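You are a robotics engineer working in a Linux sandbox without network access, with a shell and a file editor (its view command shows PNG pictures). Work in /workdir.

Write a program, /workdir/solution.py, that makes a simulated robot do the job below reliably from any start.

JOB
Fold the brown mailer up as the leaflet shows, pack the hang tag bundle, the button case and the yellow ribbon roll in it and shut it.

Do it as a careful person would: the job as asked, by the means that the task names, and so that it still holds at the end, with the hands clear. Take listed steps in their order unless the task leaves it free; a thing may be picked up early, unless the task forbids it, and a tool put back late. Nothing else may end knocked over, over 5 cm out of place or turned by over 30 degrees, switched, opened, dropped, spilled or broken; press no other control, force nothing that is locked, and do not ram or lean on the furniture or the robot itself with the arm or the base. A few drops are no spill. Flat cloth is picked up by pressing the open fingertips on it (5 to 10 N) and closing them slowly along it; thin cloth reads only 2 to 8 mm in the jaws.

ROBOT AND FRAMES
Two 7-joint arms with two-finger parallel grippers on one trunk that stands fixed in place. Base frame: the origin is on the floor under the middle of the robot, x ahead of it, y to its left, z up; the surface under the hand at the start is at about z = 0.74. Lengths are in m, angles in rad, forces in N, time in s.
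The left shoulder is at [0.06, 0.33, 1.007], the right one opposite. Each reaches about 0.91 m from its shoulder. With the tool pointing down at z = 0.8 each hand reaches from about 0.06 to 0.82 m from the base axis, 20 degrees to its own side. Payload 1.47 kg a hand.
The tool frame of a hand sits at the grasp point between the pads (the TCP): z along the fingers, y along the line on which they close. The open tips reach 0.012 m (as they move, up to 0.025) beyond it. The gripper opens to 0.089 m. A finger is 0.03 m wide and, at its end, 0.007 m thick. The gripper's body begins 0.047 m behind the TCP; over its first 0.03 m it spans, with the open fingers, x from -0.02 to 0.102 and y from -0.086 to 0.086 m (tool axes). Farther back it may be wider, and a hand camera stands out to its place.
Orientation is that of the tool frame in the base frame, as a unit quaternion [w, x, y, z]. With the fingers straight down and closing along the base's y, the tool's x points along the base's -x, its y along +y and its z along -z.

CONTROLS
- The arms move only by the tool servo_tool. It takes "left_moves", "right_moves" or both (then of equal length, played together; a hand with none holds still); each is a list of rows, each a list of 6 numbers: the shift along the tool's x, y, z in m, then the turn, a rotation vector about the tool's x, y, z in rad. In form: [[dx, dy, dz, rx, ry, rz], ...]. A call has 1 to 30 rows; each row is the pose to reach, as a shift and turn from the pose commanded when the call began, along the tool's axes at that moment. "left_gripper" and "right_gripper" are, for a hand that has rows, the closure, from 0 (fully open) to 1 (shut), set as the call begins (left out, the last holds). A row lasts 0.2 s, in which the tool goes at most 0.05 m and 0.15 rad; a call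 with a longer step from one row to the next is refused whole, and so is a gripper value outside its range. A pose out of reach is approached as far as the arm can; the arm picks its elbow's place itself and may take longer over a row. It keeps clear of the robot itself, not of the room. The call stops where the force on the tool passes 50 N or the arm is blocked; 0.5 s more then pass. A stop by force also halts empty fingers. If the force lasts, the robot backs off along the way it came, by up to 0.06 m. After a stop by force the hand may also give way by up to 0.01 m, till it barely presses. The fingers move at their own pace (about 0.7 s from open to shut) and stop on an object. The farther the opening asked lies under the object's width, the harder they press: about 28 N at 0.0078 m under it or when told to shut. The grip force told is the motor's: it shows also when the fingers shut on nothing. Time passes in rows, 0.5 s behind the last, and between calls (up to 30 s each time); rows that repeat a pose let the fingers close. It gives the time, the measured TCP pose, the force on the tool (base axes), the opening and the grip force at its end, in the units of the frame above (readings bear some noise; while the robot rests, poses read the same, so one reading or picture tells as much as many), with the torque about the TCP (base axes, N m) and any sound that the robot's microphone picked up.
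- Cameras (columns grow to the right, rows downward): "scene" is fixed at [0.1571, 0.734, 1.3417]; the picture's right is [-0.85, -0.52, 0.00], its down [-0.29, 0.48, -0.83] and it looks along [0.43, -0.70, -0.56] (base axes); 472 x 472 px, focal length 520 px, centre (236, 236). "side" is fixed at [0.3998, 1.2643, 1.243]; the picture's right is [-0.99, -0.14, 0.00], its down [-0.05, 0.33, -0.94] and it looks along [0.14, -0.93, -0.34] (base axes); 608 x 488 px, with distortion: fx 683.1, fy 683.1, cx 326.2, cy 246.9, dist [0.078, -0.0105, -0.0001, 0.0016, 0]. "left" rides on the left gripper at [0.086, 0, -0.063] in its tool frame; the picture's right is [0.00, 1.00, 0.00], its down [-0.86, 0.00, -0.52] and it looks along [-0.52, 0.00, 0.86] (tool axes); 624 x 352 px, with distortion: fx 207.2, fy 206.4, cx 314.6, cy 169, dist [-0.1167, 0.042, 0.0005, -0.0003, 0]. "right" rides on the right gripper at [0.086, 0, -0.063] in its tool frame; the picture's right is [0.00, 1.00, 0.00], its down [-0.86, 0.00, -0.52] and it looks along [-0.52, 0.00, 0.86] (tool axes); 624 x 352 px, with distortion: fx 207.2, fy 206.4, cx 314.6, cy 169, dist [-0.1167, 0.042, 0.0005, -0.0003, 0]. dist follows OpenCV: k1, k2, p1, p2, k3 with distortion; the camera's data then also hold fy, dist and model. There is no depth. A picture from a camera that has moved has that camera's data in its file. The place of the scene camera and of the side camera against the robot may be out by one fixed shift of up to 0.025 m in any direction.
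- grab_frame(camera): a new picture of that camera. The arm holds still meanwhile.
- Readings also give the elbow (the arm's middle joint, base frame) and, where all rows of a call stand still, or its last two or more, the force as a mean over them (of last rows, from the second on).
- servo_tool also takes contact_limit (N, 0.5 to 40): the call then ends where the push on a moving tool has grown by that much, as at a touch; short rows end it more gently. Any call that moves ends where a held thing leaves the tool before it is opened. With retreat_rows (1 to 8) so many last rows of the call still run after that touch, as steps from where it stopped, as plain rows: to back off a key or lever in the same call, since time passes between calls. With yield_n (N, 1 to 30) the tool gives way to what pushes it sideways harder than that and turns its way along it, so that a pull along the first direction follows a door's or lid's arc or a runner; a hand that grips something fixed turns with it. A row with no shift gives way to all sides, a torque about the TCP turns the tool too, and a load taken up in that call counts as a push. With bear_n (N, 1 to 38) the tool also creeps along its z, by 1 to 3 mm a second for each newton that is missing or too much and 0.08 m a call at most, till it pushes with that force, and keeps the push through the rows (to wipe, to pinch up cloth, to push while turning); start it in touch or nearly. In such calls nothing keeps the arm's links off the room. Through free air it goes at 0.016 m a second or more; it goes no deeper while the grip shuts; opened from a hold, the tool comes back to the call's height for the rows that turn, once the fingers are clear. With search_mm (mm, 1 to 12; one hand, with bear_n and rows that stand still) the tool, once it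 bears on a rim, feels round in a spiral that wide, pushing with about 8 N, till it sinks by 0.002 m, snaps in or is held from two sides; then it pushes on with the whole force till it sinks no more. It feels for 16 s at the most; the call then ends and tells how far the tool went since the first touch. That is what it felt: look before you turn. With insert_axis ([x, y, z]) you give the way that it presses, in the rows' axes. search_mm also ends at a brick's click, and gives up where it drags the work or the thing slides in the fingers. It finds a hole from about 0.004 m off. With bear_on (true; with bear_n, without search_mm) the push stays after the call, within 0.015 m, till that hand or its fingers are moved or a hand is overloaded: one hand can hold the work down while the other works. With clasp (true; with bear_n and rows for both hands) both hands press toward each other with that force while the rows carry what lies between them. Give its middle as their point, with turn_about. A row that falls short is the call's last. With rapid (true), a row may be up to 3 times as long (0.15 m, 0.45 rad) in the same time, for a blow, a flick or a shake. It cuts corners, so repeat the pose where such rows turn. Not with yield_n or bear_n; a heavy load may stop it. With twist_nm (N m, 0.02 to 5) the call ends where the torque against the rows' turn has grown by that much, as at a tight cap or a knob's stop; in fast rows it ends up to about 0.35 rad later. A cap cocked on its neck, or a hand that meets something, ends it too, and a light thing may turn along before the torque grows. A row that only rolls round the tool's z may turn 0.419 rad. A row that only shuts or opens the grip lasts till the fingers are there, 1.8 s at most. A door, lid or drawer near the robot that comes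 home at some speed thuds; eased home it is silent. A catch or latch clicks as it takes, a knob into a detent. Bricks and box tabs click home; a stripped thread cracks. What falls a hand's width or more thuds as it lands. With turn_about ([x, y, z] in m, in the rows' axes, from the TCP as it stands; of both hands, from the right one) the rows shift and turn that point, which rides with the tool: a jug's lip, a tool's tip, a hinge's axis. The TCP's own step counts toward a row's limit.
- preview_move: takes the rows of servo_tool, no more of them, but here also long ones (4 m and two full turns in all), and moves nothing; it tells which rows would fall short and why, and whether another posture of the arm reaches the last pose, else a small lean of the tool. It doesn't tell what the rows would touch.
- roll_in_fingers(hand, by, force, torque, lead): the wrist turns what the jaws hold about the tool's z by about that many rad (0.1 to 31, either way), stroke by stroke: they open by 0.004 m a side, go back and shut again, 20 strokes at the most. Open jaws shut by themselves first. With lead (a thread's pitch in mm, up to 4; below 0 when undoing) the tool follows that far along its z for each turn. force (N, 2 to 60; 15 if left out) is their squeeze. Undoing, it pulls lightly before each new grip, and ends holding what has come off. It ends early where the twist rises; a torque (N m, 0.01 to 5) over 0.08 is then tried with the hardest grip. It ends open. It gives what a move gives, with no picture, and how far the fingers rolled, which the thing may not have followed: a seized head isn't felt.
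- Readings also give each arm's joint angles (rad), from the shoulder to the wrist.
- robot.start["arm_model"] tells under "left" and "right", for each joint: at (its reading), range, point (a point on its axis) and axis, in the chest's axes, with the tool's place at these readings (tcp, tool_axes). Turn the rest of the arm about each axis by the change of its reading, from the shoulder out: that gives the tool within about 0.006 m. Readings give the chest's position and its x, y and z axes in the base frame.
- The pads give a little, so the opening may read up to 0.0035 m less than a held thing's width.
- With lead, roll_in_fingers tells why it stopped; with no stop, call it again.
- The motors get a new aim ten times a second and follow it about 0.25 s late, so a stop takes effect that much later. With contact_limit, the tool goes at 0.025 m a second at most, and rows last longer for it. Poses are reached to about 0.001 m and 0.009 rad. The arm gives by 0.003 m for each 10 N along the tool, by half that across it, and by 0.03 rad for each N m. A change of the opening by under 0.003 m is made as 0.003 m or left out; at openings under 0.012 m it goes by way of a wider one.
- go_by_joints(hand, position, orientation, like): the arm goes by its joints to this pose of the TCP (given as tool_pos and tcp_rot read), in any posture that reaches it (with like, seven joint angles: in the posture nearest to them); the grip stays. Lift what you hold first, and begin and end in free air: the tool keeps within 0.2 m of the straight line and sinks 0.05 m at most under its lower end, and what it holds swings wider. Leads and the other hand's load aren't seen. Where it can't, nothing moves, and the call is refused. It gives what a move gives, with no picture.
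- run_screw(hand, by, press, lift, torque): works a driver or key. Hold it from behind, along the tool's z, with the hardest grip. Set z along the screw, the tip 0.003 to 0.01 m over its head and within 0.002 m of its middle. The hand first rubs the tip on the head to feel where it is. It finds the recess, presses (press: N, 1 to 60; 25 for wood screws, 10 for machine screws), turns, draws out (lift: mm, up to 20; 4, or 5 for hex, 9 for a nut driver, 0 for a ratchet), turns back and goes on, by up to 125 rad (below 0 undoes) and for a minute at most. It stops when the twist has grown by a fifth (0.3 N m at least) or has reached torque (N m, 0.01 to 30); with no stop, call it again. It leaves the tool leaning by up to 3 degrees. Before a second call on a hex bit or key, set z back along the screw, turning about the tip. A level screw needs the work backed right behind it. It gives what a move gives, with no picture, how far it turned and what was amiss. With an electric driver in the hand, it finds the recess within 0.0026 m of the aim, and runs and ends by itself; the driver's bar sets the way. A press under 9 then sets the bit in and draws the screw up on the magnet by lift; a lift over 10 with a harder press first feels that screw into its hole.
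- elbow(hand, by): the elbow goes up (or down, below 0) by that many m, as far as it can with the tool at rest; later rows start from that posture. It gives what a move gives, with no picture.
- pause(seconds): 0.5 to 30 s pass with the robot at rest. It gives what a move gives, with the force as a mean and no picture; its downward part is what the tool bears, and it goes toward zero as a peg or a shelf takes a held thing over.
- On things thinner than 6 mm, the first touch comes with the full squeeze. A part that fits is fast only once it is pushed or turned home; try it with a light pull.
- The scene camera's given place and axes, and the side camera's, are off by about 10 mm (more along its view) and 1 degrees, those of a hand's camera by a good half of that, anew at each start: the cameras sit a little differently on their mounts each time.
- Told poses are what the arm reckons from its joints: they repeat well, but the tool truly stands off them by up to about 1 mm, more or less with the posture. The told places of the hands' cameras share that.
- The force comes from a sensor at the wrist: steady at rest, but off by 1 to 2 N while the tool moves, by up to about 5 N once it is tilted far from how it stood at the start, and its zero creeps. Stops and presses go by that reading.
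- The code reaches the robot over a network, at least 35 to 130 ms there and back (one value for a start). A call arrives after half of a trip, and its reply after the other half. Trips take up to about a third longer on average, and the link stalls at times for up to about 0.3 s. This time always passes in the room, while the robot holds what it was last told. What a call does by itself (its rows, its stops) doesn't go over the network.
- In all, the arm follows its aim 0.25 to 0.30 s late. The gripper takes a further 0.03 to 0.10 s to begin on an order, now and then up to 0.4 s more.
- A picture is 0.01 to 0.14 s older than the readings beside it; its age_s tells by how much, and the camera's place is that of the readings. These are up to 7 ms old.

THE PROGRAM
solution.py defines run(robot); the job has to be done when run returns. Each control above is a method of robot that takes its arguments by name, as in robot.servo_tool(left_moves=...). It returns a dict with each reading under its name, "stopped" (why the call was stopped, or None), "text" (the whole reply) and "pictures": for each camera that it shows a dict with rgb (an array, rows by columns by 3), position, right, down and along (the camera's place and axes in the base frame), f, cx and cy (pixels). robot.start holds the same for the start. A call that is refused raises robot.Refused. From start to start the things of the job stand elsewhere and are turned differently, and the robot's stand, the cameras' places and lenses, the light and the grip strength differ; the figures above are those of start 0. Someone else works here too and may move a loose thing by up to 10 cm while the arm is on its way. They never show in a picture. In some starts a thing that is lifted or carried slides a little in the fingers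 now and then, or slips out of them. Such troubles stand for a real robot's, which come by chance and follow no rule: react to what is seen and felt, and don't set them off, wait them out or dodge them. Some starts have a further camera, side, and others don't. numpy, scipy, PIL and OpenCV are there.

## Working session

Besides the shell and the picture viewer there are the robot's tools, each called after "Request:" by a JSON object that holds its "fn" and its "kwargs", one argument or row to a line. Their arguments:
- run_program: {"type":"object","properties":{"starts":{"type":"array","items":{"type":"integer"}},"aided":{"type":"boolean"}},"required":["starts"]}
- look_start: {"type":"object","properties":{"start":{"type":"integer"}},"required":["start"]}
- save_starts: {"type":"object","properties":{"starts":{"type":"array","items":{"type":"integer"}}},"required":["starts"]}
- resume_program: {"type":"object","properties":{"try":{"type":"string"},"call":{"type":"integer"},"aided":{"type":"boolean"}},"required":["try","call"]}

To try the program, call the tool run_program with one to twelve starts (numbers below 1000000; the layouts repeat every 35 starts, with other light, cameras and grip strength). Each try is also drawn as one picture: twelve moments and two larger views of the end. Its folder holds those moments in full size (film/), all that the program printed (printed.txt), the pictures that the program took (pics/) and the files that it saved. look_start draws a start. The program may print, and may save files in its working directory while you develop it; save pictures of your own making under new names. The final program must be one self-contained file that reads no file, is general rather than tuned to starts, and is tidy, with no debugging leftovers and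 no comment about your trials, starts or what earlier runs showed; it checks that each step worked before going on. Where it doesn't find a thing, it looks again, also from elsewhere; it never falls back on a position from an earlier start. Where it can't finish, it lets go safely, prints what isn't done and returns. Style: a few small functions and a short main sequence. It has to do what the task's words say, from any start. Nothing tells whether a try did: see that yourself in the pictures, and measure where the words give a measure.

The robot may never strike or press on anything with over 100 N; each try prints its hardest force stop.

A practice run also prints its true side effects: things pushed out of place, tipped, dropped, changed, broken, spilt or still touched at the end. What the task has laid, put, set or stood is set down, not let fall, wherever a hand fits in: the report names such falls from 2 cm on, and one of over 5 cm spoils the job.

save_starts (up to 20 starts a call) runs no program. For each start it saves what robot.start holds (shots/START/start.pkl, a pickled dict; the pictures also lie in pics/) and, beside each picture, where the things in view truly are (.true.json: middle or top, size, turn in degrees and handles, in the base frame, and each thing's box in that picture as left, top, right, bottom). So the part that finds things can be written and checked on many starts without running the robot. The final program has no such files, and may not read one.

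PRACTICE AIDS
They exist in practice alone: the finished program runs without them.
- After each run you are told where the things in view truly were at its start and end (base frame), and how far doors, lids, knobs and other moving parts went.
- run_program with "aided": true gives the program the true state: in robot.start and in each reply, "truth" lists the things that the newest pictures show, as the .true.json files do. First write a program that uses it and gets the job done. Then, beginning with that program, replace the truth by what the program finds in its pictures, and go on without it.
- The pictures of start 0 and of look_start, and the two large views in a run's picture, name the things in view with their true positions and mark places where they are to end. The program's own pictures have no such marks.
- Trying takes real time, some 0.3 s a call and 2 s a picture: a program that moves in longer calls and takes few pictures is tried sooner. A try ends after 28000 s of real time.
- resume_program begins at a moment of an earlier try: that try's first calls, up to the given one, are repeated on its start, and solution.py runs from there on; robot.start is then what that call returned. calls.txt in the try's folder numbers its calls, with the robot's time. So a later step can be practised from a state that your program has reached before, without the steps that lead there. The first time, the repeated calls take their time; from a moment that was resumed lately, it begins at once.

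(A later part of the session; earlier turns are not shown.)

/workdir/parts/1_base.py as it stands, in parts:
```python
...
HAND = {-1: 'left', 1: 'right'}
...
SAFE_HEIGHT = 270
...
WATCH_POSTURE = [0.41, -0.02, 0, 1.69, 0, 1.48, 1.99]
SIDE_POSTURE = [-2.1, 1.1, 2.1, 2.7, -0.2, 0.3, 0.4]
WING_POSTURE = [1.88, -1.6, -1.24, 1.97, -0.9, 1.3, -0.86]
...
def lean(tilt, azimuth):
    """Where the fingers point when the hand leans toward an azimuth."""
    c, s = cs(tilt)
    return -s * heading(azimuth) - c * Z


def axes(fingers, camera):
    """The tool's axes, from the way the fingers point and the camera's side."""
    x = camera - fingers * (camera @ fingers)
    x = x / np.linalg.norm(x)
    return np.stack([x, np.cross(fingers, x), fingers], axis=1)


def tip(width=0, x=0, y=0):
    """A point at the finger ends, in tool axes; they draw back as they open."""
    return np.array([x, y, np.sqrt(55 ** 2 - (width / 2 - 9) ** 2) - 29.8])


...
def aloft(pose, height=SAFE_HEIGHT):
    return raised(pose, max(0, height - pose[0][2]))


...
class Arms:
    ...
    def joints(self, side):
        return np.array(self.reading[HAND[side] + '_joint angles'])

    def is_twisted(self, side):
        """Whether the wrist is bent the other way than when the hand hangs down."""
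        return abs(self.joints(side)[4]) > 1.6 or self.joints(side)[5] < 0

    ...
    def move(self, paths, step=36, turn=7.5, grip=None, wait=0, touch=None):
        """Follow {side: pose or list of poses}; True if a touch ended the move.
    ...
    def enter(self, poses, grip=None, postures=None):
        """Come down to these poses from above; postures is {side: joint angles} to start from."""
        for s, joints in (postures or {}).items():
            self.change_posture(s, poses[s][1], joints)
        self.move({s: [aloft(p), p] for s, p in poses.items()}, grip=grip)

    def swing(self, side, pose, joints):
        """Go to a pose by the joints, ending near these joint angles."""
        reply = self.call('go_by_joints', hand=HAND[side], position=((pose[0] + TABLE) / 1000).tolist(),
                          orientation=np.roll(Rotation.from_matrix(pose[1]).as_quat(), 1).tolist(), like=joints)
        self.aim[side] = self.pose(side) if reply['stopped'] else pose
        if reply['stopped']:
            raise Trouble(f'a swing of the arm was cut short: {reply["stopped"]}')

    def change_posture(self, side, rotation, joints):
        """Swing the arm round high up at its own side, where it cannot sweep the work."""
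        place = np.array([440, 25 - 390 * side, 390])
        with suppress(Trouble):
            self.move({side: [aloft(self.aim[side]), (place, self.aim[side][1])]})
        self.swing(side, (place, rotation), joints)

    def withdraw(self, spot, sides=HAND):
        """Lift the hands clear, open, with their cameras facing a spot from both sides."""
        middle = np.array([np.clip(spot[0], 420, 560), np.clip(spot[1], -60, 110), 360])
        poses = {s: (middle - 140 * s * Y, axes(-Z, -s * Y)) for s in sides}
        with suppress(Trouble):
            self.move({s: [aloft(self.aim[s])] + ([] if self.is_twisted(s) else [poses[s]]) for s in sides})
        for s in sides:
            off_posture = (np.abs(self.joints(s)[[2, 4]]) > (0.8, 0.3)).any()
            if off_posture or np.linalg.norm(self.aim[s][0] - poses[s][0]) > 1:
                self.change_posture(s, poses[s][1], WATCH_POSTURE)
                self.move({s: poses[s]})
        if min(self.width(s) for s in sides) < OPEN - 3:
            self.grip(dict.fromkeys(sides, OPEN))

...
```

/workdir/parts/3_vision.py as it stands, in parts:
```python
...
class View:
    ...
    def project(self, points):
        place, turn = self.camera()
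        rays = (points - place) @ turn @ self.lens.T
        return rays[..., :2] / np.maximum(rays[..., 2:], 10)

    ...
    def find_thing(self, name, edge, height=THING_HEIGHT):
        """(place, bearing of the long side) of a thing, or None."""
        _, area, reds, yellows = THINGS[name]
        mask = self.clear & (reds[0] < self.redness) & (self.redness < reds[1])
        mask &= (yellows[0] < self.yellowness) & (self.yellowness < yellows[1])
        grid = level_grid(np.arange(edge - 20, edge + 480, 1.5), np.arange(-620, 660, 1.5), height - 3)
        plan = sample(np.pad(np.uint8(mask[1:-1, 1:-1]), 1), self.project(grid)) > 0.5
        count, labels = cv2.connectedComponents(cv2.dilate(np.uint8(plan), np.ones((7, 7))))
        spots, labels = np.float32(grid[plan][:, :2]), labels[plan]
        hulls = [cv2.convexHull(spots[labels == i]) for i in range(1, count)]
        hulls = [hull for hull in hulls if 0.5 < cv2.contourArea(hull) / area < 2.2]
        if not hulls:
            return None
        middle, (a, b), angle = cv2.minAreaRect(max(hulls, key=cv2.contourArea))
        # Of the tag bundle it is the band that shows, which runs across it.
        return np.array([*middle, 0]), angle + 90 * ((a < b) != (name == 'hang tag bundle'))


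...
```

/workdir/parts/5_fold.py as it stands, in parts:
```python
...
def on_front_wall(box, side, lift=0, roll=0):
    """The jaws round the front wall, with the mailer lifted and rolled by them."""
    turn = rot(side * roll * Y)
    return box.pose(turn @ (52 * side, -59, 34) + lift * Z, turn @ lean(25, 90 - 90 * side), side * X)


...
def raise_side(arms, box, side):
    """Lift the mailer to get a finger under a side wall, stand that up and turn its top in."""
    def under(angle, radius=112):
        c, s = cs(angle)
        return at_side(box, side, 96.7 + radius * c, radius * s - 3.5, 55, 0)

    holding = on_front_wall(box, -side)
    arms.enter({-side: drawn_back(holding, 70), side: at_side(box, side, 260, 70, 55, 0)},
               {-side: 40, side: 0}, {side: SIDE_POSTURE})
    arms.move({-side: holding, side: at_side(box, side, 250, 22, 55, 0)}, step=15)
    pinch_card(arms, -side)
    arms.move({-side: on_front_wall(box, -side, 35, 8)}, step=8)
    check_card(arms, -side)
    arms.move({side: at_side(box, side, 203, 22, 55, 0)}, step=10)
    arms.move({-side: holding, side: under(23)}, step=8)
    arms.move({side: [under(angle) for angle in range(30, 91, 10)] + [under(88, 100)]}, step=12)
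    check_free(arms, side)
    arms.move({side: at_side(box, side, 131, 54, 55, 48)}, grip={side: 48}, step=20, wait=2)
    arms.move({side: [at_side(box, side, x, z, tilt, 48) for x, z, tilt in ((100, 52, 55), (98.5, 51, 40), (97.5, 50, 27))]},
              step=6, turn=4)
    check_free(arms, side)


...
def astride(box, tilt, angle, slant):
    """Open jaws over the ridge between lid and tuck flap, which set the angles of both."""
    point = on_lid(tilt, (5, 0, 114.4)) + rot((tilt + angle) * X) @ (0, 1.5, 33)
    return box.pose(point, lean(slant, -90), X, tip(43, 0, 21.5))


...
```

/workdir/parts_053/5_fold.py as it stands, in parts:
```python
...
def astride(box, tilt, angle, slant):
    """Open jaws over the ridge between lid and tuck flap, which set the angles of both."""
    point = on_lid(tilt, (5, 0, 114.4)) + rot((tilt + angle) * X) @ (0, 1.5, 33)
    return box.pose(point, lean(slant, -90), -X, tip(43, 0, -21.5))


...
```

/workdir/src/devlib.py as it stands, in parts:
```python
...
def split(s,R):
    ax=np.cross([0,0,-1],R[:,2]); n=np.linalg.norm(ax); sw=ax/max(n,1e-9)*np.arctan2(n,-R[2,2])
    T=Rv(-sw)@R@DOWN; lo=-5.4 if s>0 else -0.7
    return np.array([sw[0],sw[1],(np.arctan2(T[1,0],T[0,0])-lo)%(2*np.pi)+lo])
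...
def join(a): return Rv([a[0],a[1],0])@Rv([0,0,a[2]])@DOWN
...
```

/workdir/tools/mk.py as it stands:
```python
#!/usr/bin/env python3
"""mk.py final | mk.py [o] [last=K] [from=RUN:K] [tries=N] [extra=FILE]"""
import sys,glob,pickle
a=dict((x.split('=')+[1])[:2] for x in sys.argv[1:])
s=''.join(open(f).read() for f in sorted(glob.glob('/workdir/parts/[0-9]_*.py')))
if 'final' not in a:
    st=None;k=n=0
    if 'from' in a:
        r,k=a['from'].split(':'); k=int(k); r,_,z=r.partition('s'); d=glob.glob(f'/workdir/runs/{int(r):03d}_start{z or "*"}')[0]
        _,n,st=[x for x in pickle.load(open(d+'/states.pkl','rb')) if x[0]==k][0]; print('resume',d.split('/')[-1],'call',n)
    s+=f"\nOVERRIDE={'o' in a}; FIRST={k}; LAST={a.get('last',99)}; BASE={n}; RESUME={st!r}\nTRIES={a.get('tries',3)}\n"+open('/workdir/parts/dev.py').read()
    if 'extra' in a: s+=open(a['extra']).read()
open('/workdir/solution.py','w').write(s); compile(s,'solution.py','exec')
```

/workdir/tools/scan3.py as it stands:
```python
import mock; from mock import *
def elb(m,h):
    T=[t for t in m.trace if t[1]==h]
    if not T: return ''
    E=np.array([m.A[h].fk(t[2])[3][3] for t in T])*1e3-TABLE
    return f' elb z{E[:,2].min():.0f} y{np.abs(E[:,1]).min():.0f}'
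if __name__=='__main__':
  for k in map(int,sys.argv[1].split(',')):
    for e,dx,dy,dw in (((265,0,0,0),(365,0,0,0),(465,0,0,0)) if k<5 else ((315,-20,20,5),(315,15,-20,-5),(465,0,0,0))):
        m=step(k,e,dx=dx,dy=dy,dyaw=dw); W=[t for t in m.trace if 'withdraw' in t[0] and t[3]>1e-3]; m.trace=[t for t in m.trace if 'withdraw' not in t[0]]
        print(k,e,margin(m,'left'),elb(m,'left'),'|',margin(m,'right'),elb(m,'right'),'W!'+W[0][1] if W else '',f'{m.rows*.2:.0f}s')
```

```bash
cd /workdir; cat > tools/ed.py <<'E'
def edit(p,*pairs):
    p='/workdir/parts/'+p
    s=open(p).read()
    for a,b in pairs:
        if isinstance(a,tuple): i=s.index(a[0]); a=s[i:s.index(a[1],i)]
        assert s.count(a)==1,(p,a,s.count(a)); s=s.replace(a,b)
    open(p,'w').write(s)
E
cd tools; python3 - <<'E'
from ed import edit
edit('1_base.py',
(('    def change_posture','        if min(self.width'),'''    def withdraw(self, spot, sides=HAND):
        """Lift the hands clear, open, with their cameras facing a spot from both sides."""
        middle = np.array([np.clip(spot[0], 420, 560), np.clip(spot[1], -60, 110), 360])
        poses = {s: (middle - 140 * s * Y, axes(-Z, -s * Y)) for s in sides}
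        with suppress(Trouble):
            self.move({s: [aloft(self.aim[s]), aloft(self.aim[s], 350) if self.is_twisted(s) else poses[s]]
                       for s in sides})
        for s in sides:
            off_posture = np.abs(self.joints(s) - WATCH_POSTURE)[[0, 2, 4]].max() > 0.3
            if off_posture or np.linalg.norm(self.aim[s][0] - poses[s][0]) > 1:
                self.swing(s, poses[s], WATCH_POSTURE)
'''),
("            self.change_posture(s, poses[s][1], joints)\n","            self.swing(s, aloft(poses[s], SAFE_HEIGHT + 70), joints)\n"),
("SIDE_POSTURE = [-2.1, 1.1, 2.1, 2.7, -0.2, 0.3, 0.4]","SIDE_POSTURE = [1.04, -1.1, -1.04, 2.7, -0.2, 0.3, 0.4]"))
edit('5_fold.py',("lean(slant, -90), X, tip(43, 0, 21.5))","lean(slant, -90), -X, tip(43, 0, -21.5))"))
E
python3 scan3.py 1,2,3,7,9,12,13 | cut -c1-200; for k in 1 3 7 9 12; do python3 mock.py $k 365 | sed -n '/^s$/,$p'; done;  python3 mock.py 9 365 | grep ^l
```

```text
1 265 l: j7 0.67@crease_front:892 dq0.10@crease_front:892  elb z534 y286 | r: j4 0.33@crease_front:892 dq0.29@crease_front:892  elb z532 y241  32s
1 365 l: j7 0.68@crease_front:892 dq0.09@crease_front:892  elb z500 y275 | r: j4 0.42@crease_front:892 dq0.34@crease_front:892  elb z533 y234  32s
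1 465 l: j7 0.76@crease_front:892 dq0.10@crease_front:892  elb z445 y233 | r: j4 0.58@crease_front:892 dq0.34@crease_front:892  elb z514 y226  32s
2 265 l: j4 0.37@crease_back:919 dq0.24@crease_back:912  elb z436 y330 | r: j4 0.56@crease_back:914 dq0.16@crease_back:917  elb z536 y244  41s
2 365 l: j4 0.76@crease_back:920 dq0.18@crease_back:912  elb z492 y268 | r: j4 0.79@crease_back:914 dq0.12@crease_back:917  elb z515 y243  38s
2 465 l: j4 1.13@crease_back:920 dq0.17@crease_back:912  elb z445 y300 | r: j7 1.03@crease_back:912 dq0.10@crease_back:917  elb z481 y233  38s
3 265 l: j7 0.67@raise_front:926 dq0.07@raise_front:926  elb z534 y286 | r: j4 0.32@raise_front:926 dq0.26@raise_front:926  elb z517 y247  41s
3 365 l: j7 0.68@raise_front:926 dq0.07@raise_front:926  elb z500 y275 | r: j4 0.38@raise_front:926 dq0.30@raise_front:926  elb z528 y246  40s
3 465 l: j7 0.76@raise_front:926 dq0.07@raise_front:926  elb z445 y233 | r: j4 0.55@raise_front:926 dq0.38@raise_front:926  elb z498 y261  40s
7 315 l: j4 0.67@roll_side:1041 dq0.15@raise_side:994  elb z490 y285 | r: j1 0.00@tuck_in_side:1012 dq0.15@tuck_in_side:1012 ERR0.035  elb z336 y230  83s
7 315 l: j4 0.67@roll_side:1041 dq0.15@raise_side:994  elb z489 y278 | r: j1 0.00@tuck_in_side:1012 dq0.15@tuck_in_side:1012 ERR0.035  elb z336 y233  83s
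7 465 l: j4 0.88@raise_side:994 dq0.17@raise_side:994  elb z442 y264 | r: j1 0.00@tuck_in_side:1012 dq0.21@tuck_in_side:1012 ERR0.032  elb z334 y304  72s
9 315 l: j1 0.00@tuck_in_side:1012 dq0.17@tuck_in_side:1012 ERR0.007  elb z337 y300 | r: j7 0.66@centre:827 dq0.17@raise_side:994  elb z520 y230  66s
9 315 l: j1 0.00@tuck_in_side:1012 dq0.17@tuck_in_side:1012 ERR0.007  elb z337 y300 | r: j7 0.62@centre:826 dq0.17@raise_side:994  elb z519 y233  66s
9 465 l: j1 0.00@tuck_in_side:1012 dq0.22@tuck_in_side:1012 ERR0.010  elb z326 y305 | r: j4 0.93@roll_side:1056 dq0.19@raise_side:994  elb z524 y264  53s
12 315 l: j4 0.20@release_wing:1129 dq0.25@release_wing:1129  elb z236 y477 | r: j4 0.24@release_wing:1129 dq0.21@release_wing:1129  elb z249 y230  76s
12 315 l: j4 0.20@release_wing:1129 dq0.25@release_wing:1129  elb z236 y477 | r: j4 0.24@release_wing:1129 dq0.21@release_wing:1129  elb z249 y233  77s
12 465 l: j5 0.23@release_wing:1129 dq0.22@release_wing:1129  elb z244 y483 | r: j4 0.38@release_wing:1129 dq0.19@release_wing:1129  elb z253 y265  61s
13 315 l: j4 1.25@shut:1159 dq0.11@shut:1158  elb z478 y279 | r: j4 0.87@shut:1164 dq0.12@shut:1160  elb z527 y248  46s
13 315 l: j4 1.17@shut:1158 dq0.10@shut:1158  elb z428 y259 | r: j4 0.90@shut:1164 dq0.12@shut:1160  elb z527 y254  46s
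13 465 l: j4 0.96@shut:1158 dq0.11@shut:1158  elb z407 y263 | r: j4 1.04@shut:1164 dq0.11@shut:1160  elb z498 y246  46s
s
right withdraw:240 [305.  22. 350.]->[399. -45. 356.]->[437. -90. 360.] low297 dq2.6
s
right withdraw:240 [312.  25. 350.]->[401. -39. 355.]->[437. -90. 360.] low297 dq2.7
s
right raise_side:994 [ 490. -115.  360.]->[ 497. -254.  405.]->[ 460. -258.  340.] low287 dq1.6
right withdraw:240 [430. -75. 350.]->[487.  -7. 795.]->[ 490. -115.  360.] low327 dq3.7
s
left raise_side:994 [490. 165. 360.]->[484. 307. 408.]->[460. 308. 340.] low287 dq1.6
left withdraw:240 [430. 125. 350.]->[557.  17. 688.]->[490. 165. 360.] low327 dq3.8
s
left fold_wings:1140 [490. 165. 360.]->[433. 280. 540.]->[532. 250. 340.] low318 dq2.8
right fold_wings:1140 [ 490. -115.  360.]->[ 439. -243.  549.]->[ 532. -200.  340.] low318 dq2.8
right withdraw:240 [ 456. -175.  350.]->[ 403. -216.  461.]->[ 490. -115.  360.] low330 dq1.6
left withdraw:240 [490. 165. 360.]->[441. 188. 472.]->[490. 165. 360.] low335 dq1.8
l raise_side:994G        [ 0.87 -1.2  -1.02  2.67 -0.21  0.53  0.36] sw68 dq0.00 
l raise_side:994         [ 1.21 -1.17 -1.93  2.82 -0.42 -0.   -0.17] sw66 dq0.13 
l raise_side:996         [ 1.35 -1.24 -2.11  2.77 -0.45 -0.11 -0.26] sw68 dq0.04 
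l raise_side:1000        [ 1.55 -1.22 -2.14  2.81 -0.41 -0.32 -0.24] sw68 dq0.04 
l raise_side:1001        [ 1.53 -1.18 -2.08  2.84 -0.39 -0.32 -0.19] sw66 dq0.02 
l raise_side:1002        [ 1.91 -1.   -1.88  2.89 -0.14 -0.65  0.03] sw57 dq0.05 
l raise_side:1004        [ 1.89 -1.07 -1.98  2.88 -0.21 -0.63 -0.04] sw61 dq0.05 
l raise_side:1005        [ 2.53 -0.48 -1.94  2.77  0.5  -0.68 -0.01] sw26 dq0.08 
l tuck_in_side:1012      [ 3.04 -0.74 -2.08  2.23  1.53 -0.93 -1.07] sw36 dq0.17 ERR0.007
l tuck_in_side:1015      [ 3.   -0.71 -2.08  2.29  1.49 -0.9  -1.04] sw35 dq0.02 
l tuck_in_side:1016      [ 3.   -0.71 -2.08  2.29  1.49 -0.9  -1.04] sw35 dq0.00 
l tuck_in_side:1017      [ 3.02 -0.74 -2.11  2.3   1.44 -0.9  -1.  ] sw36 dq0.01 
l tuck_in_side:1018      [ 3.02 -0.74 -2.11  2.3   1.44 -0.9  -1.  ] sw36 dq0.00 
l press_side_home:1025   [ 2.84 -0.53 -1.85  2.31  1.77 -0.89 -1.21] sw29 dq0.11 
l press_side_home:1026   [ 2.9  -0.7  -1.96  2.1   1.76 -0.94 -1.4 ] sw37 dq0.04 
l press_side_home:1028   [ 2.92 -0.72 -1.99  2.12  1.72 -0.92 -1.35] sw37 dq0.01 
l press_side_home:1029   [ 2.74 -0.51 -1.76  2.29  1.89 -0.89 -1.34] sw29 dq0.11 
l withdraw:235           [ 2.52 -0.51 -1.33  1.75  2.23 -1.4  -1.86] sw37 dq0.10 
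l withdraw:240G          [ 0.39 -0.06 -0.02  1.72 -0.    1.47  1.94] sw0 dq0.00 
l withdraw:242           [ 0.39 -0.06 -0.02  1.72 -0.    1.47  1.94] sw0 dq0.00 
left raise_side:994 [490. 165. 360.]->[484. 307. 408.]->[460. 308. 340.] low287 dq1.6
left withdraw:240 [430. 125. 350.]->[557.  17. 688.]->[490. 165. 360.] low327 dq3.8
```

```bash
cd /workdir/tools; python3 - <<'E'
from ed import edit
edit('1_base.py',
("SIDE_POSTURE = [1.04, -1.1, -1.04, 2.7, -0.2, 0.3, 0.4]","SHOULDER_POSTURE = [-2.1, 0, 2.5, 1.69, 0, 1.48, 1.99]\nSIDE_POSTURE = [-2.1, 1.1, 2.1, 2.7, -0.2, 0.3, 0.4]"))
edit('5_fold.py',("""    holding = on_front_wall(box, -side)
    arms.enter(""","""    holding = on_front_wall(box, -side)
    # The shoulder is turned round first, or the hand would dip on its way to the side.
    arms.swing(side, arms.aim[side], SHOULDER_POSTURE)
    arms.enter("""))
E
python3 scan3.py 7,9 | cut -c1-200; for e in 315 465; do for k in 7 9; do python3 mock.py $k $e | sed -n '/^s$/,$p;/G /p'; done; done; python3 scan5.py 2>&1 | cut -c1-220
```

```text
7 315 l: j4 0.67@roll_side:1044 dq0.15@raise_side:997  elb z490 y285 | r: j4 0.25@raise_side:997 dq0.15@raise_side:997  elb z336 y230  85s
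7 315 l: j4 0.67@roll_side:1044 dq0.15@raise_side:997  elb z489 y278 | r: j4 0.25@raise_side:997 dq0.15@raise_side:997  elb z336 y233  86s
7 465 l: j4 0.88@raise_side:997 dq0.17@raise_side:997  elb z442 y264 | r: j4 0.44@raise_side:997 dq0.17@tuck_in_side:1015  elb z334 y217  75s
9 315 l: j4 0.24@raise_side:1005 dq0.15@press_side_home:1028  elb z337 y262 | r: j7 0.66@centre:828 dq0.17@raise_side:997  elb z520 y230  68s
9 315 l: j4 0.24@raise_side:1005 dq0.15@press_side_home:1028  elb z337 y262 | r: j7 0.62@centre:827 dq0.17@raise_side:997  elb z519 y233  68s
9 465 l: j4 0.44@raise_side:1005 dq0.18@tuck_in_side:1015  elb z326 y234 | r: j4 0.93@roll_side:1059 dq0.19@raise_side:997  elb z524 y264  55s
r raise_side:996G        [-2.07 -0.02  2.53  1.64  0.01  1.48  2.03] sw-1 dq0.00 
r raise_side:997G        [-2.21  1.13  2.19  2.74 -0.2   0.39  0.45] sw61 dq0.00 
r withdraw:241G          [ 0.44  0.01  0.03  1.64 -0.    1.48  2.03] sw0 dq0.00 
s
right raise_side:996 [ 490. -115.  360.]->[ 489. -116.  367.]->[ 490. -115.  360.] low335 dq2.5
right raise_side:997 [ 490. -115.  360.]->[ 508. -247.  358.]->[ 460. -258.  340.] low285 dq1.6
right withdraw:241 [430. -75. 350.]->[612. 101. 532.]->[ 490. -115.  360.] low327 dq4.0
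l raise_side:996G        [-2.1   0.07  2.5   1.72 -0.04  1.48  1.97] sw3 dq0.00 
l raise_side:997G        [-2.27  1.2   2.12  2.67 -0.21  0.53  0.36] sw68 dq0.00 
l withdraw:241G          [ 0.39 -0.06 -0.02  1.72 -0.    1.47  1.94] sw0 dq0.00 
s
left raise_side:996 [490. 165. 360.]->[494. 162. 333.]->[490. 165. 360.] low306 dq2.5
left raise_side:997 [490. 165. 360.]->[497. 294. 356.]->[460. 308. 340.] low285 dq1.6
left withdraw:241 [430. 125. 350.]->[636.  14. 569.]->[490. 165. 360.] low327 dq4.3
l withdraw:241G          [ 0.36  0.15 -0.04  1.48  0.01  1.51  1.89] sw-0 dq0.00 
r raise_side:996G        [-2.21 -0.26  2.51  1.39  0.15  1.54  1.88] sw-11 dq0.00 
r raise_side:997G        [-1.99  1.    2.04  2.57 -0.19  0.32  0.4 ] sw58 dq0.00 
r withdraw:241G          [ 0.41  0.22  0.    1.39 -0.    1.53  1.98] sw0 dq0.00 
s
right raise_side:996 [ 550. -115.  360.]->[ 521. -134.  476.]->[ 550. -115.  360.] low335 dq2.6
right raise_side:997 [ 550. -115.  360.]->[ 567. -261.  395.]->[ 520. -258.  340.] low287 dq1.5
left withdraw:241 [550. 165. 360.]->[550. 165. 359.]->[550. 165. 360.] low334 dq0.3
right withdraw:241 [490. -75. 350.]->[685.  66. 574.]->[ 550. -115.  360.] low327 dq4.1
l raise_side:996G        [-2.22 -0.18  2.46  1.48  0.11  1.52  1.82] sw-8 dq0.00 
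l raise_side:997G        [-2.05  1.08  2.    2.51 -0.21  0.45  0.33] sw64 dq0.00 
l withdraw:241G          [ 0.36  0.15 -0.04  1.48  0.01  1.51  1.89] sw-0 dq0.00 
s
left raise_side:996 [550. 165. 360.]->[532. 177. 438.]->[550. 165. 360.] low335 dq2.8
left raise_side:997 [550. 165. 360.]->[555. 310. 391.]->[520. 308. 340.] low287 dq1.5
left withdraw:241 [490. 125. 350.]->[700.  15. 574.]->[550. 165. 360.] low327 dq4.2
0 | 64s | 26s | 127s
1 | 69s | 22s | 124s
2 | 57s | 22s | 124s
3 | 87s | 25s | 128s
4 | 63s | drag l: j4 0.16@drag_to_edge:808 dq0.19@withdraw:236 | 31s | 125s
5 | 90s | 24s | 124s
6 | 64s | 63s | 125s
7 | 53s | 27s | 122s
8 | 94s | drag l: j4 0.16@drag_to_edge:808 dq0.19@withdraw:236 | 21s | 125s
9 | 96s | 59s | 124s
10 | 89s | drag l: j4 0.16@drag_to_edge:808 dq0.19@withdraw:236 | 31s | 125s
11 | 79s | 79s | 124s
12 | 84s | 27s | 127s
13 | 87s | drag l: j7 0.13@drag_to_edge:806 dq0.14@withdraw:236 | 63s | 125s
14 | clear l: j4 0.40@pick_up:635 dq0.58@park:682 | 93s | 25s | 125s
15 | 105s | 22s | 120s
16 | 33s | 22s | 126s
17 | 67s | drag l: j4 0.16@drag_to_edge:808 dq0.20@withdraw:236 | 34s | 123s
18 | 92s | 28s | 128s
19 | 92s | drag l: j4 0.16@drag_to_edge:808 dq0.19@withdraw:236 | 30s | 124s
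20 | 62s | drag l: j4 0.16@drag_to_edge:808 dq0.19@withdraw:236 | 22s | 123s
21 | 72s | 56s | 125s
22 | 66s | 82s | 124s
23 | 101s | 27s | 125s
24 | 86s | drag l: j4 0.16@drag_to_edge:808 dq0.19@withdraw:236 | 20s | 127s
25 | 63s | 27s | 127s
26 | 70s | 27s | 124s
27 | 91s | drag l: j4 0.16@drag_to_edge:808 dq0.19@withdraw:236 | 20s | 127s
28 | 90s | drag l: j4 0.16@drag_to_edge:808 dq0.19@withdraw:236 | 25s | 125s
29 | 62s | drag l: j4 0.16@drag_to_edge:808 dq0.19@withdraw:236 | 23s | 122s
30 | 56s | 23s | 125s
31 | 92s | 23s | 122s
32 | 60s | 26s | 125s
33 | 53s | drag l: j4 0.16@drag_to_edge:808 dq0.19@withdraw:236 | 22s | 127s
34 | 63s | 23s | 125s
```

```bash
cd /workdir/tools; cat > tf.py <<'E'
"""old against new find_thing on all hand pictures of some runs"""
import sys,glob,json,numpy as np,cv2
from multiprocessing import Pool
def load(d):
    g={}; exec(''.join(open(f).read() for f in sorted(glob.glob(f'/workdir/{d}/[0-9]_*.py'))),g); return g
O,N=load('parts_053'),load('parts')
E={0:365,1:365,2:415,3:365,4:315,5:265,6:265,7:265,8:315,9:365,10:315,11:415,12:265,13:315,14:265,15:265,16:365,17:265,18:365,19:315,20:315,21:315,22:365,23:265,24:265,25:265,26:415,27:315,28:315,29:315,30:365,31:365,32:465,33:315,34:365}
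def view(g,f):
    p=json.load(open(f[:-3]+'json')); p['rgb']=cv2.imread(f)[...,::-1]
    C=np.array([p['right'],p['down'],p['along']]).T; c=np.array([[0,1,0],[-.857,0,-.515],[-.515,0,.857]]).T; R=C@c.T
    return g['View'](p,(1e3*np.array(p['position'])-g['TABLE']-R@(86,0,-63),R),np.zeros(6))
def one(f):
    e=E[int(f.split('_start')[1].split('/')[0])%35]; a,b=view(O,f),view(N,f)
    return [(f,n,a.find_thing(n,e),b.find_thing(n,e),a.place) for n in N['THINGS']]
if __name__=='__main__':
    F=[f for f in sorted(glob.glob(f'/workdir/runs/{sys.argv[1]}/pics/*t.png')) if '/000_' not in f]
    R=sum(Pool(8).map(one,F),[])
    for n in N['THINGS']:
        r=[x for x in R if x[1]==n]; both=[x for x in r if x[2] and x[3]]; d=np.array([np.linalg.norm(x[2][0]-x[3][0]) for x in both])
        print(n,'both',len(both),'old only',sum(bool(x[2] and not x[3]) for x in r),'new only',sum(bool(x[3] and not x[2]) for x in r),'diff',np.percentile(d,[50,90,99,100]).round(1))
        for x in [x for x in r if x[2] and not x[3]][:4]: print('   old',x[0][14:],x[2][0].round(),x[4].round())
        for x in [x for x in r if x[3] and not x[2]][::6][:8]: print('   new',x[0][14:],x[3][0].round(),x[4].round())
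E
nproc; time python3 tf.py '05[23]_*'
```

```text
2
button case both 151 old only 0 new only 35 diff [0.4 2.4 4.5 4.8]
   new 052_start6/pics/004_right.png [551. 429.   0.] [ 283. -171.  403.]
   new 053_start24/pics/012_right.png [441. 329.   0.] [ 476. -198.  423.]
   new 053_start30/pics/072_right.png [572. 332.   0.] [ 520. -226.  393.]
   new 053_start30/pics/140_left.png [584. 324.   0.] [665. 308. 103.]
   new 053_start30/pics/367_right.png [508. 441.   0.] [ 494. -201.  423.]
   new 053_start30/pics/527_right.png [509. 444.   0.] [ 500. -213.  423.]
hang tag bundle both 99 old only 0 new only 59 diff [2.000e-01 5.000e-01 3.330e+01 8.698e+02]
   new 052_start26/pics/083_right.png [655. 469.   0.] [ 560. -118.  425.]
   new 052_start26/pics/315_right.png [653. 469.   0.] [ 505. -202.  424.]
   new 052_start33/pics/107_left.png [ 510. -388.    0.] [419. 281. 424.]
   new 052_start33/pics/276_left.png [ 511. -388.    0.] [494. 252. 423.]
   new 053_start2/pics/158_left.png [ 510. -407.    0.] [497. 271. 424.]
   new 053_start24/pics/080_left.png [ 492. -386.    0.] [472. 260. 424.]
   new 053_start24/pics/215_left.png [ 493. -389.    0.] [489. 251. 423.]
   new 053_start33/pics/018_left.png [298. 509.   0.] [587. 366. 103.]
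yellow ribbon roll both 138 old only 12 new only 15 diff [0.5 1.2 5.7 6.4]
   old 052_start26/pics/154_left.png [ 489. -394.    0.] [490. 276. 423.]
   old 052_start32/pics/169_left.png [ 518. -389.    0.] [545. 273. 424.]
   old 052_start32/pics/354_left.png [ 518. -390.    0.] [559. 253. 424.]
   old 052_start6/pics/246_left.png [ 491. -365.    0.] [493. 251. 424.]
   new 052_start32/pics/072_left.png [ 522. -392.    0.] [559. 167. 423.]
   new 053_start2/pics/059_left.png [ 642. -383.    0.] [515. 305. 424.]
   new 053_start33/pics/202_left.png [ 372. -376.    0.] [488. 251. 423.]
real	1m29.022s
user	2m26.110s
sys	0m28.168s
```

```bash
cd /workdir/tools; cat > tf2.py <<'E'
from tf import *
ims=[]
for f in ['052_start26/pics/083_right.png','053_start33/pics/018_left.png']:
    f='/workdir/runs/'+f; v=view(N,f); e=E[int(f.split('_start')[1].split('/')[0])]; r=v.find_thing('hang tag bundle',e)
    im=cv2.undistort(cv2.imread(f),v.lens,np.array(json.load(open(f[:-3]+'json'))['dist'],float)); p=v.project(r[0]+(0,0,13)).astype(int)
    im[(v.redness<0)&(v.yellowness<-.2)&v.clear]=(255,255,0); cv2.circle(im,tuple(map(int,p)),14,(0,0,255),1); ims.append(im)
cv2.imwrite('/workdir/view/a.png',np.hstack(ims))
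E
python3 tf2.py
```

```text
(no output)
```

View /workdir/view/a.png

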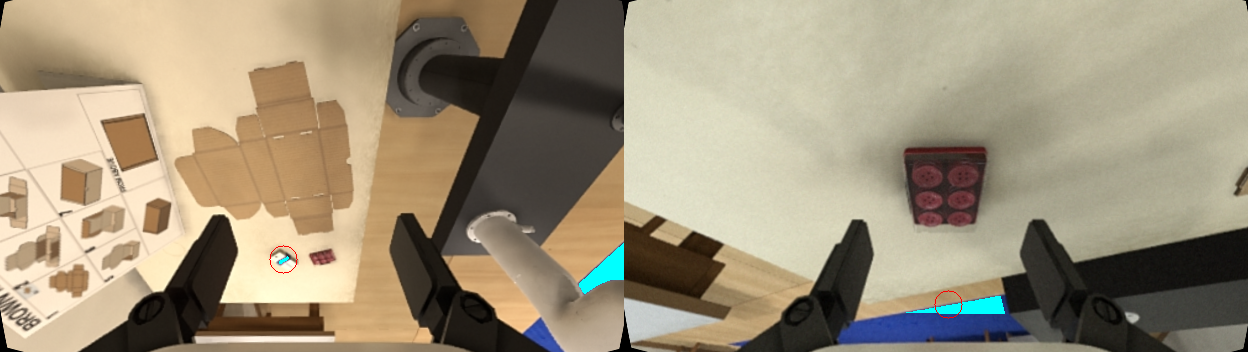

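```bash
cd /workdir/tools; python3 - <<'E'
from ed import edit
edit('3_vision.py',("np.arange(edge - 20, edge + 480, 1.5)","np.arange(edge, edge + 480, 1.5)"),
("        middle, (a, b), angle = cv2.minAreaRect(max(hulls, key=cv2.contourArea))\n",
 "        middle, (a, b), angle = min(map(cv2.minAreaRect, hulls), key=lambda r: np.linalg.norm(r[0] - self.place[:2]))\n"))
E
python3 tf.py '053_*' | grep -v "   new"; cd ..; tools/mk.py tries=2
```

```text
button case both 101 old only 0 new only 32 diff [0.4 2.5 4.4 4.5]
hang tag bundle both 75 old only 2 new only 43 diff [2.000e-01 4.000e-01 3.871e+02 8.888e+02]
   old 053_start33/pics/351_left.png [298. 527.   0.] [591. 392. 103.]
   old 053_start33/pics/407_left.png [298. 507.   0.] [591. 392. 103.]
yellow ribbon roll both 101 old only 6 new only 10 diff [0.4 1.1 4.6 6.3]
   old 053_start17/pics/200_left.png [ 491. -382.    0.] [490. 253. 424.]
   old 053_start24/pics/155_left.png [ 365. -377.    0.] [421. 269. 426.]
   old 053_start24/pics/347_left.png [ 373. -377.    0.] [500. 250. 423.]
   old 053_start24/pics/370_left.png [ 372. -375.    0.] [499. 250. 424.]
```

```bash
cd /workdir; ls; wc -l parts/*.py solution.py; ls runs 2>/dev/null | tail -5
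```

```text
exp
parts
parts_053
pics
runs
shots
solution.py
src
start0
tools
view
   252 parts/1_base.py
    72 parts/2_model.py
   236 parts/3_vision.py
   187 parts/4_things.py
   425 parts/5_fold.py
    66 parts/6_main.py
   103 parts/dev.py
  1344 solution.py
  2685 total
053_start2
053_start24
053_start30
053_start33
053_start9
```

```bash
cd /workdir; cat parts/1_base.py parts/2_model.py
```

```text
"""Fold a roll-end mailer, pack three things in it and shut it.

Lengths are in mm, angles in degrees and heights count from the table top.
Side -1 is left and +1 is right. A pose is a pair (place, rotation matrix).
The mailer's own frame lies on the table under the middle of its base, with y
toward the lid and x toward the right wall.
"""
from contextlib import suppress
from functools import partial
from itertools import product

import cv2
import numpy as np
from scipy.ndimage import map_coordinates
from scipy.optimize import least_squares
from scipy.spatial.transform import Rotation

HAND = {-1: 'left', 1: 'right'}
X, Y, Z = np.eye(3)
TABLE = 740 * Z
OPEN = 89
SAFE_HEIGHT = 270
TRIES = 3
SURVEY_POSTURE = [0.47, -0.45, 0, 2.15, 0, 1.45, -2.67]
WATCH_POSTURE = [0.41, -0.02, 0, 1.69, 0, 1.48, 1.99]
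SHOULDER_POSTURE = [-2.1, 0, 2.5, 1.69, 0, 1.48, 1.99]
SIDE_POSTURE = [-2.1, 1.1, 2.1, 2.7, -0.2, 0.3, 0.4]
WING_POSTURE = [1.88, -1.6, -1.24, 1.97, -0.9, 1.3, -0.86]


class Trouble(Exception):
    """Something did not go as it should."""


# ------------------------------------------------------------------ geometry

def cs(angle):
    return np.cos(np.radians(angle)), np.sin(np.radians(angle))


def wrap(angle, middle=0, period=360):
    return (angle - middle + period / 2) % period - period / 2 + middle


def rot(vector):
    """The turn about a vector by its length in degrees."""
    return cv2.Rodrigues(np.radians(vector))[0]


def heading(azimuth):
    return np.array([*cs(azimuth), 0])


def bearing(vector):
    return np.degrees(np.arctan2(vector[1], vector[0]))


def lean(tilt, azimuth):
    """Where the fingers point when the hand leans toward an azimuth."""
    c, s = cs(tilt)
    return -s * heading(azimuth) - c * Z


def axes(fingers, camera):
    """The tool's axes, from the way the fingers point and the camera's side."""
    x = camera - fingers * (camera @ fingers)
    x = x / np.linalg.norm(x)
    return np.stack([x, np.cross(fingers, x), fingers], axis=1)


def tip(width=0, x=0, y=0):
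    """A point at the finger ends, in tool axes; they draw back as they open."""
    return np.array([x, y, np.sqrt(55 ** 2 - (width / 2 - 9) ** 2) - 29.8])


def shoulder(side):
    return np.array([60, -330 * side, 267])


def stretch(side, pose):
    """The way from the shoulder to the wrist."""
    return pose[0] - 247 * pose[1][:, 2] - shoulder(side)


def raised(pose, by):
    return pose[0] + by * Z, pose[1]


def drawn_back(pose, by):
    return pose[0] - by * pose[1][:, 2], pose[1]


def aloft(pose, height=SAFE_HEIGHT):
    return raised(pose, max(0, height - pose[0][2]))


# -------------------------------------------------------------------- motion

def swing_and_twist(side, rotation):
    """A rotation as numbers that can be blended within the wrist's range."""
    axis = np.cross(-Z, rotation[:, 2])
    size = np.linalg.norm(axis)
    swing = axis / max(size, 1e-9) * np.degrees(np.arctan2(size, -rotation[2, 2]))
    twist = bearing(rot(-swing) @ rotation[:, 0])
    return np.array([*swing[:2], wrap(twist, 45 * side)])


def blend(side, a, b, share):
    turn = (1 - share) * swing_and_twist(side, a[1]) + share * swing_and_twist(side, b[1])
    return a[0] + share * (b[0] - a[0]), rot(turn * (1, 1, 0)) @ axes(-Z, heading(turn[2]))


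def rows_needed(side, a, b, step, turn):
    change = swing_and_twist(side, b[1]) - swing_and_twist(side, a[1])
    angle = np.linalg.norm(change[:2]) + abs(change[2])
    return int(max(np.linalg.norm(b[0] - a[0]) / step, angle / turn)) + 1


def fill_in(start, stations, step, turn):
    """Short rows through a list of stations, each of which is {side: pose}."""
    rows = []
    for a, b in zip([start] + stations, stations):
        n = max(rows_needed(s, a[s], b[s], step, turn) for s in b)
        rows += [{s: blend(s, a[s], b[s], (i + 1) / n) for s in b} for i in range(n)]
    return rows


def within_reach(side, pose, ends):
    """Shift a pose on the way between two ends sideways if the arm would be too cramped or too stretched."""
    reaches = [np.linalg.norm(stretch(side, end)) for end in ends]
    x, y, z = stretch(side, pose)
    too_near = np.sqrt(max(0, min(245, min(reaches) - 10) ** 2 - y * y - z * z)) - x
    too_far = np.hypot(x, y) - np.sqrt(max(702, *reaches) ** 2 - z * z)
    return pose[0] + max(0, too_near) * X - max(0, too_far) * heading(bearing((x, y))), pose[1]


class Arms:
    """Moves the two hands through poses given in the base frame."""

    def __init__(self, robot):
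        self.robot = robot
        self.reading = dict(robot.start)
        self.aim = {s: self.pose(s) for s in HAND}
        self.clicks = 0

    def call(self, control, **arguments):
        try:
            reply = getattr(self.robot, control)(**arguments)
        except self.robot.Refused as refusal:
            raise Trouble(f'the robot refused a call: {refusal}')
        self.reading.update(reply)
        self.clicks += str(reply.get('heard')).count('click')
        return reply

    def pose(self, side):
        place = 1000 * np.array(self.reading[HAND[side] + '_tool_pos']) - TABLE
        return place, Rotation.from_quat(np.roll(self.reading[HAND[side] + '_tcp_rot'], -1)).as_matrix()

    def width(self, side):
        return 1000 * self.reading[HAND[side] + '_gripper_width']

    def joints(self, side):
        return np.array(self.reading[HAND[side] + '_joint angles'])

    def is_twisted(self, side):
        """Whether the wrist is bent the other way than when the hand hangs down."""
        return abs(self.joints(side)[4]) > 1.6 or self.joints(side)[5] < 0

    def shifted(self, side, by):
        return self.aim[side][0] + by, self.aim[side][1]

    def move(self, paths, step=36, turn=7.5, grip=None, wait=0, touch=None):
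        """Follow {side: pose or list of poses}; True if a touch ended the move.

        step and turn limit each row of 0.2 s, grip is {side: opening}, wait
        counts the rows at rest that follow and touch is a force in N.
        """
        paths = {**{s: self.aim[s] for s in grip or {}}, **paths}
        paths = {s: p if isinstance(p, list) else [p] for s, p in paths.items()}
        stations = [{s: p[min(i, len(p) - 1)] for s, p in paths.items()}
                    for i in range(max(map(len, paths.values())))]
        *way, end = fill_in(self.aim, stations, step, turn)
        rows = [{s: within_reach(s, row[s], (self.aim[s], end[s])) for s in row} for row in way] + [end] * (wait + 1)
        options = {HAND[s] + '_gripper': float(np.interp(w, (0, 45, OPEN), (1, 0.5, 0)))
                   for s, w in (grip or {}).items()}
        if touch:
            options['contact_limit'] = touch
        while rows:
            rows = fill_in(self.aim, rows, 49, 8.4)
            batch, rows = rows[:20], rows[20:]
            stop = self.play(batch, options)
            if stop and 'left the tool' in stop:
                gaps = [sum(np.linalg.norm(p[0] - self.aim[s][0]) for s, p in row.items()) for row in batch]
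                rows = batch[np.argmin(gaps):] + rows
            elif stop and touch and 'as was asked' in stop:
                return True
            elif stop:
                raise Trouble(f'a move was cut short: {stop}')
        return False

    def play(self, rows, options):
        """Send one batch of rows; tells why it stopped, if it did."""
        moves = {}
        for s in rows[0]:
            place, back = self.aim[s][0], self.aim[s][1].T
            moves[HAND[s] + '_moves'] = [
                np.r_[back @ (row[s][0] - place) / 1000, Rotation.from_matrix(back @ row[s][1]).as_rotvec()].tolist()
                for row in rows]
        reply = self.call('servo_tool', **moves, **options)
        stop = reply['stopped'] or ('out of reach' if 'out of reach' in reply['text'] else None)
        self.aim.update({s: self.pose(s) for s in rows[0]} if stop else rows[-1])
        return stop

    def grip(self, openings):
        self.move({}, grip=openings, wait=4)

    def enter(self, poses, grip=None, postures=None):
        """Come down to these poses from above; postures is {side: joint angles} to start from."""
        for s, joints in (postures or {}).items():
            self.swing(s, aloft(poses[s], SAFE_HEIGHT + 70), joints)
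        self.move({s: [aloft(p), p] for s, p in poses.items()}, grip=grip)

    def swing(self, side, pose, joints):
        """Go to a pose by the joints, ending near these joint angles."""
        reply = self.call('go_by_joints', hand=HAND[side], position=((pose[0] + TABLE) / 1000).tolist(),
                          orientation=np.roll(Rotation.from_matrix(pose[1]).as_quat(), 1).tolist(), like=joints)
        self.aim[side] = self.pose(side) if reply['stopped'] else pose
        if reply['stopped']:
            raise Trouble(f'a swing of the arm was cut short: {reply["stopped"]}')

    def withdraw(self, spot, sides=HAND):
        """Lift the hands clear, open, with their cameras facing a spot from both sides."""
        middle = np.array([np.clip(spot[0], 420, 560), np.clip(spot[1], -60, 110), 360])
        poses = {s: (middle - 140 * s * Y, axes(-Z, -s * Y)) for s in sides}
        with suppress(Trouble):
            self.move({s: [aloft(self.aim[s]), aloft(self.aim[s], 350) if self.is_twisted(s) else poses[s]]
                       for s in sides})
        for s in sides:
            off_posture = np.abs(self.joints(s) - WATCH_POSTURE)[[0, 2, 4]].max() > 0.3
            if off_posture or np.linalg.norm(self.aim[s][0] - poses[s][0]) > 1:
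                self.swing(s, poses[s], WATCH_POSTURE)
        if min(self.width(s) for s in sides) < OPEN - 3:
            self.grip(dict.fromkeys(sides, OPEN))

    def let_go(self):
        """Ease the fingers off whatever they hold and back away from it."""
        self.grip({s: min(OPEN, self.width(s) + 16) for s in HAND})
        low = [s for s in HAND if self.aim[s][0][2] < SAFE_HEIGHT]
        if low:
            self.move({s: drawn_back(self.aim[s], 70) for s in low}, step=12)


# ---------------------------------------------------------- the mailer's shape

def panel_table():
    """name: (parent, way out from the crease, the crease's distance, outline on the flat blank)."""
    def both(half):
        return half + [(-x, y) for x, y in half[::-1]]

    table = {
        'base': (None, Y, 0, both([(93.3, -59), (93.3, 59)])),
        'front wall': ('base', -Y, 59, both([(90, -59), (90, -122), (11, -122), (6, -113)])),
        'back wall': ('base', Y, 59, both([(90, 59), (90, 122)])),
        'lid': ('back wall', Y, 122, both([(82, 122), (82, 236.5)])),
        'tuck flap': ('lid', Y, 236.5, both([(76, 236.5), (76, 273), (69, 286.5), (56, 292.3)])),
    }
    ear = [(90, 62), (139, 62), (143, 67), (143, 104), (120, 117), (90, 119)]
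    wing = [(82, 123.5), (96, 129), (108, 137.5), (134.5, 172), (134.5, 210), (82, 228)]
    for s, side in HAND.items():
        for name, parent, crease, outline in (
                ('front ear', 'front wall', 90, [(x, -y) for x, y in ear]),
                ('back ear', 'back wall', 90, ear),
                ('outer wall', 'base', 93.3, [(93.3, -59), (156.3, -59), (156.3, 59), (93.3, 59)]),
                ('wall top', f'{side} outer wall', 156.3, [(156.3, -55), (163, -55), (163, 55), (156.3, 55)]),
                ('inner wall', f'{side} wall top', 163, [(163, -55), (223, -52), (223, 52), (163, 55)]),
                ('lid wing', 'lid', 82, wing)):
            table[f'{side} {name}'] = (parent, s * X, crease, [(s * x, y) for x, y in outline])
    return table


def rim_points(outline):
    """Points all round a panel, on each of its two faces."""
    corners = np.array(outline, float)
    ring = np.vstack([np.linspace(a, b, int(np.linalg.norm(b - a) / 9) + 1, endpoint=False)
                      for a, b in zip(corners, np.roll(corners, -1, axis=0))])
    return np.vstack([np.c_[ring, np.full(len(ring), z)] for z in (0, 3)])


PANELS = panel_table()
RIMS = {name: rim_points(panel[3]) for name, panel in PANELS.items()}
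FACE_ENDS = np.cumsum([len(rim) // 2 for rim in RIMS.values() for _ in range(2)])[:-1]


class Mailer:
    """Where the mailer is and how far each of its creases is folded."""

    def __init__(self, x, y, yaw, folds=None):
        self.place, self.yaw = np.array([x, y, 0.0]), yaw
        self.turn = rot(yaw * Z)
        self.folds = {**dict.fromkeys(list(PANELS)[1:], 0.0), **(folds or {})}

    def moved(self, shift=(0, 0), turn=0, folds=None):
        return Mailer(*(self.place[:2] + shift), self.yaw + turn, {**self.folds, **(folds or {})})

    def points(self):
        """The rims of all panels in the base frame."""
        frames = {'base': (self.turn, self.place)}
        for name, angle in self.folds.items():
            parent, way, distance, _ = PANELS[name]
            turn, place = frames[parent]
            fold = rot(angle * (way[1] * X - way[0] * Y))
            crease = distance * way + 1.5 * Z
            frames[name] = turn @ fold, place + turn @ (crease - fold @ crease)
        return np.vstack([RIMS[name] @ turn.T + place for name, (turn, place) in frames.items()])

    def pose(self, point, fingers, camera, tool=tip()):
        """The hand pose that puts a point of the tool on a point of the mailer's frame."""
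        rotation = self.turn @ axes(fingers, camera)
        return self.place + self.turn @ point - rotation @ tool, rotation

    def is_near(self, other, distance, angle):
        return np.linalg.norm(self.place - other.place) < distance and abs(wrap(self.yaw - other.yaw)) < angle
```

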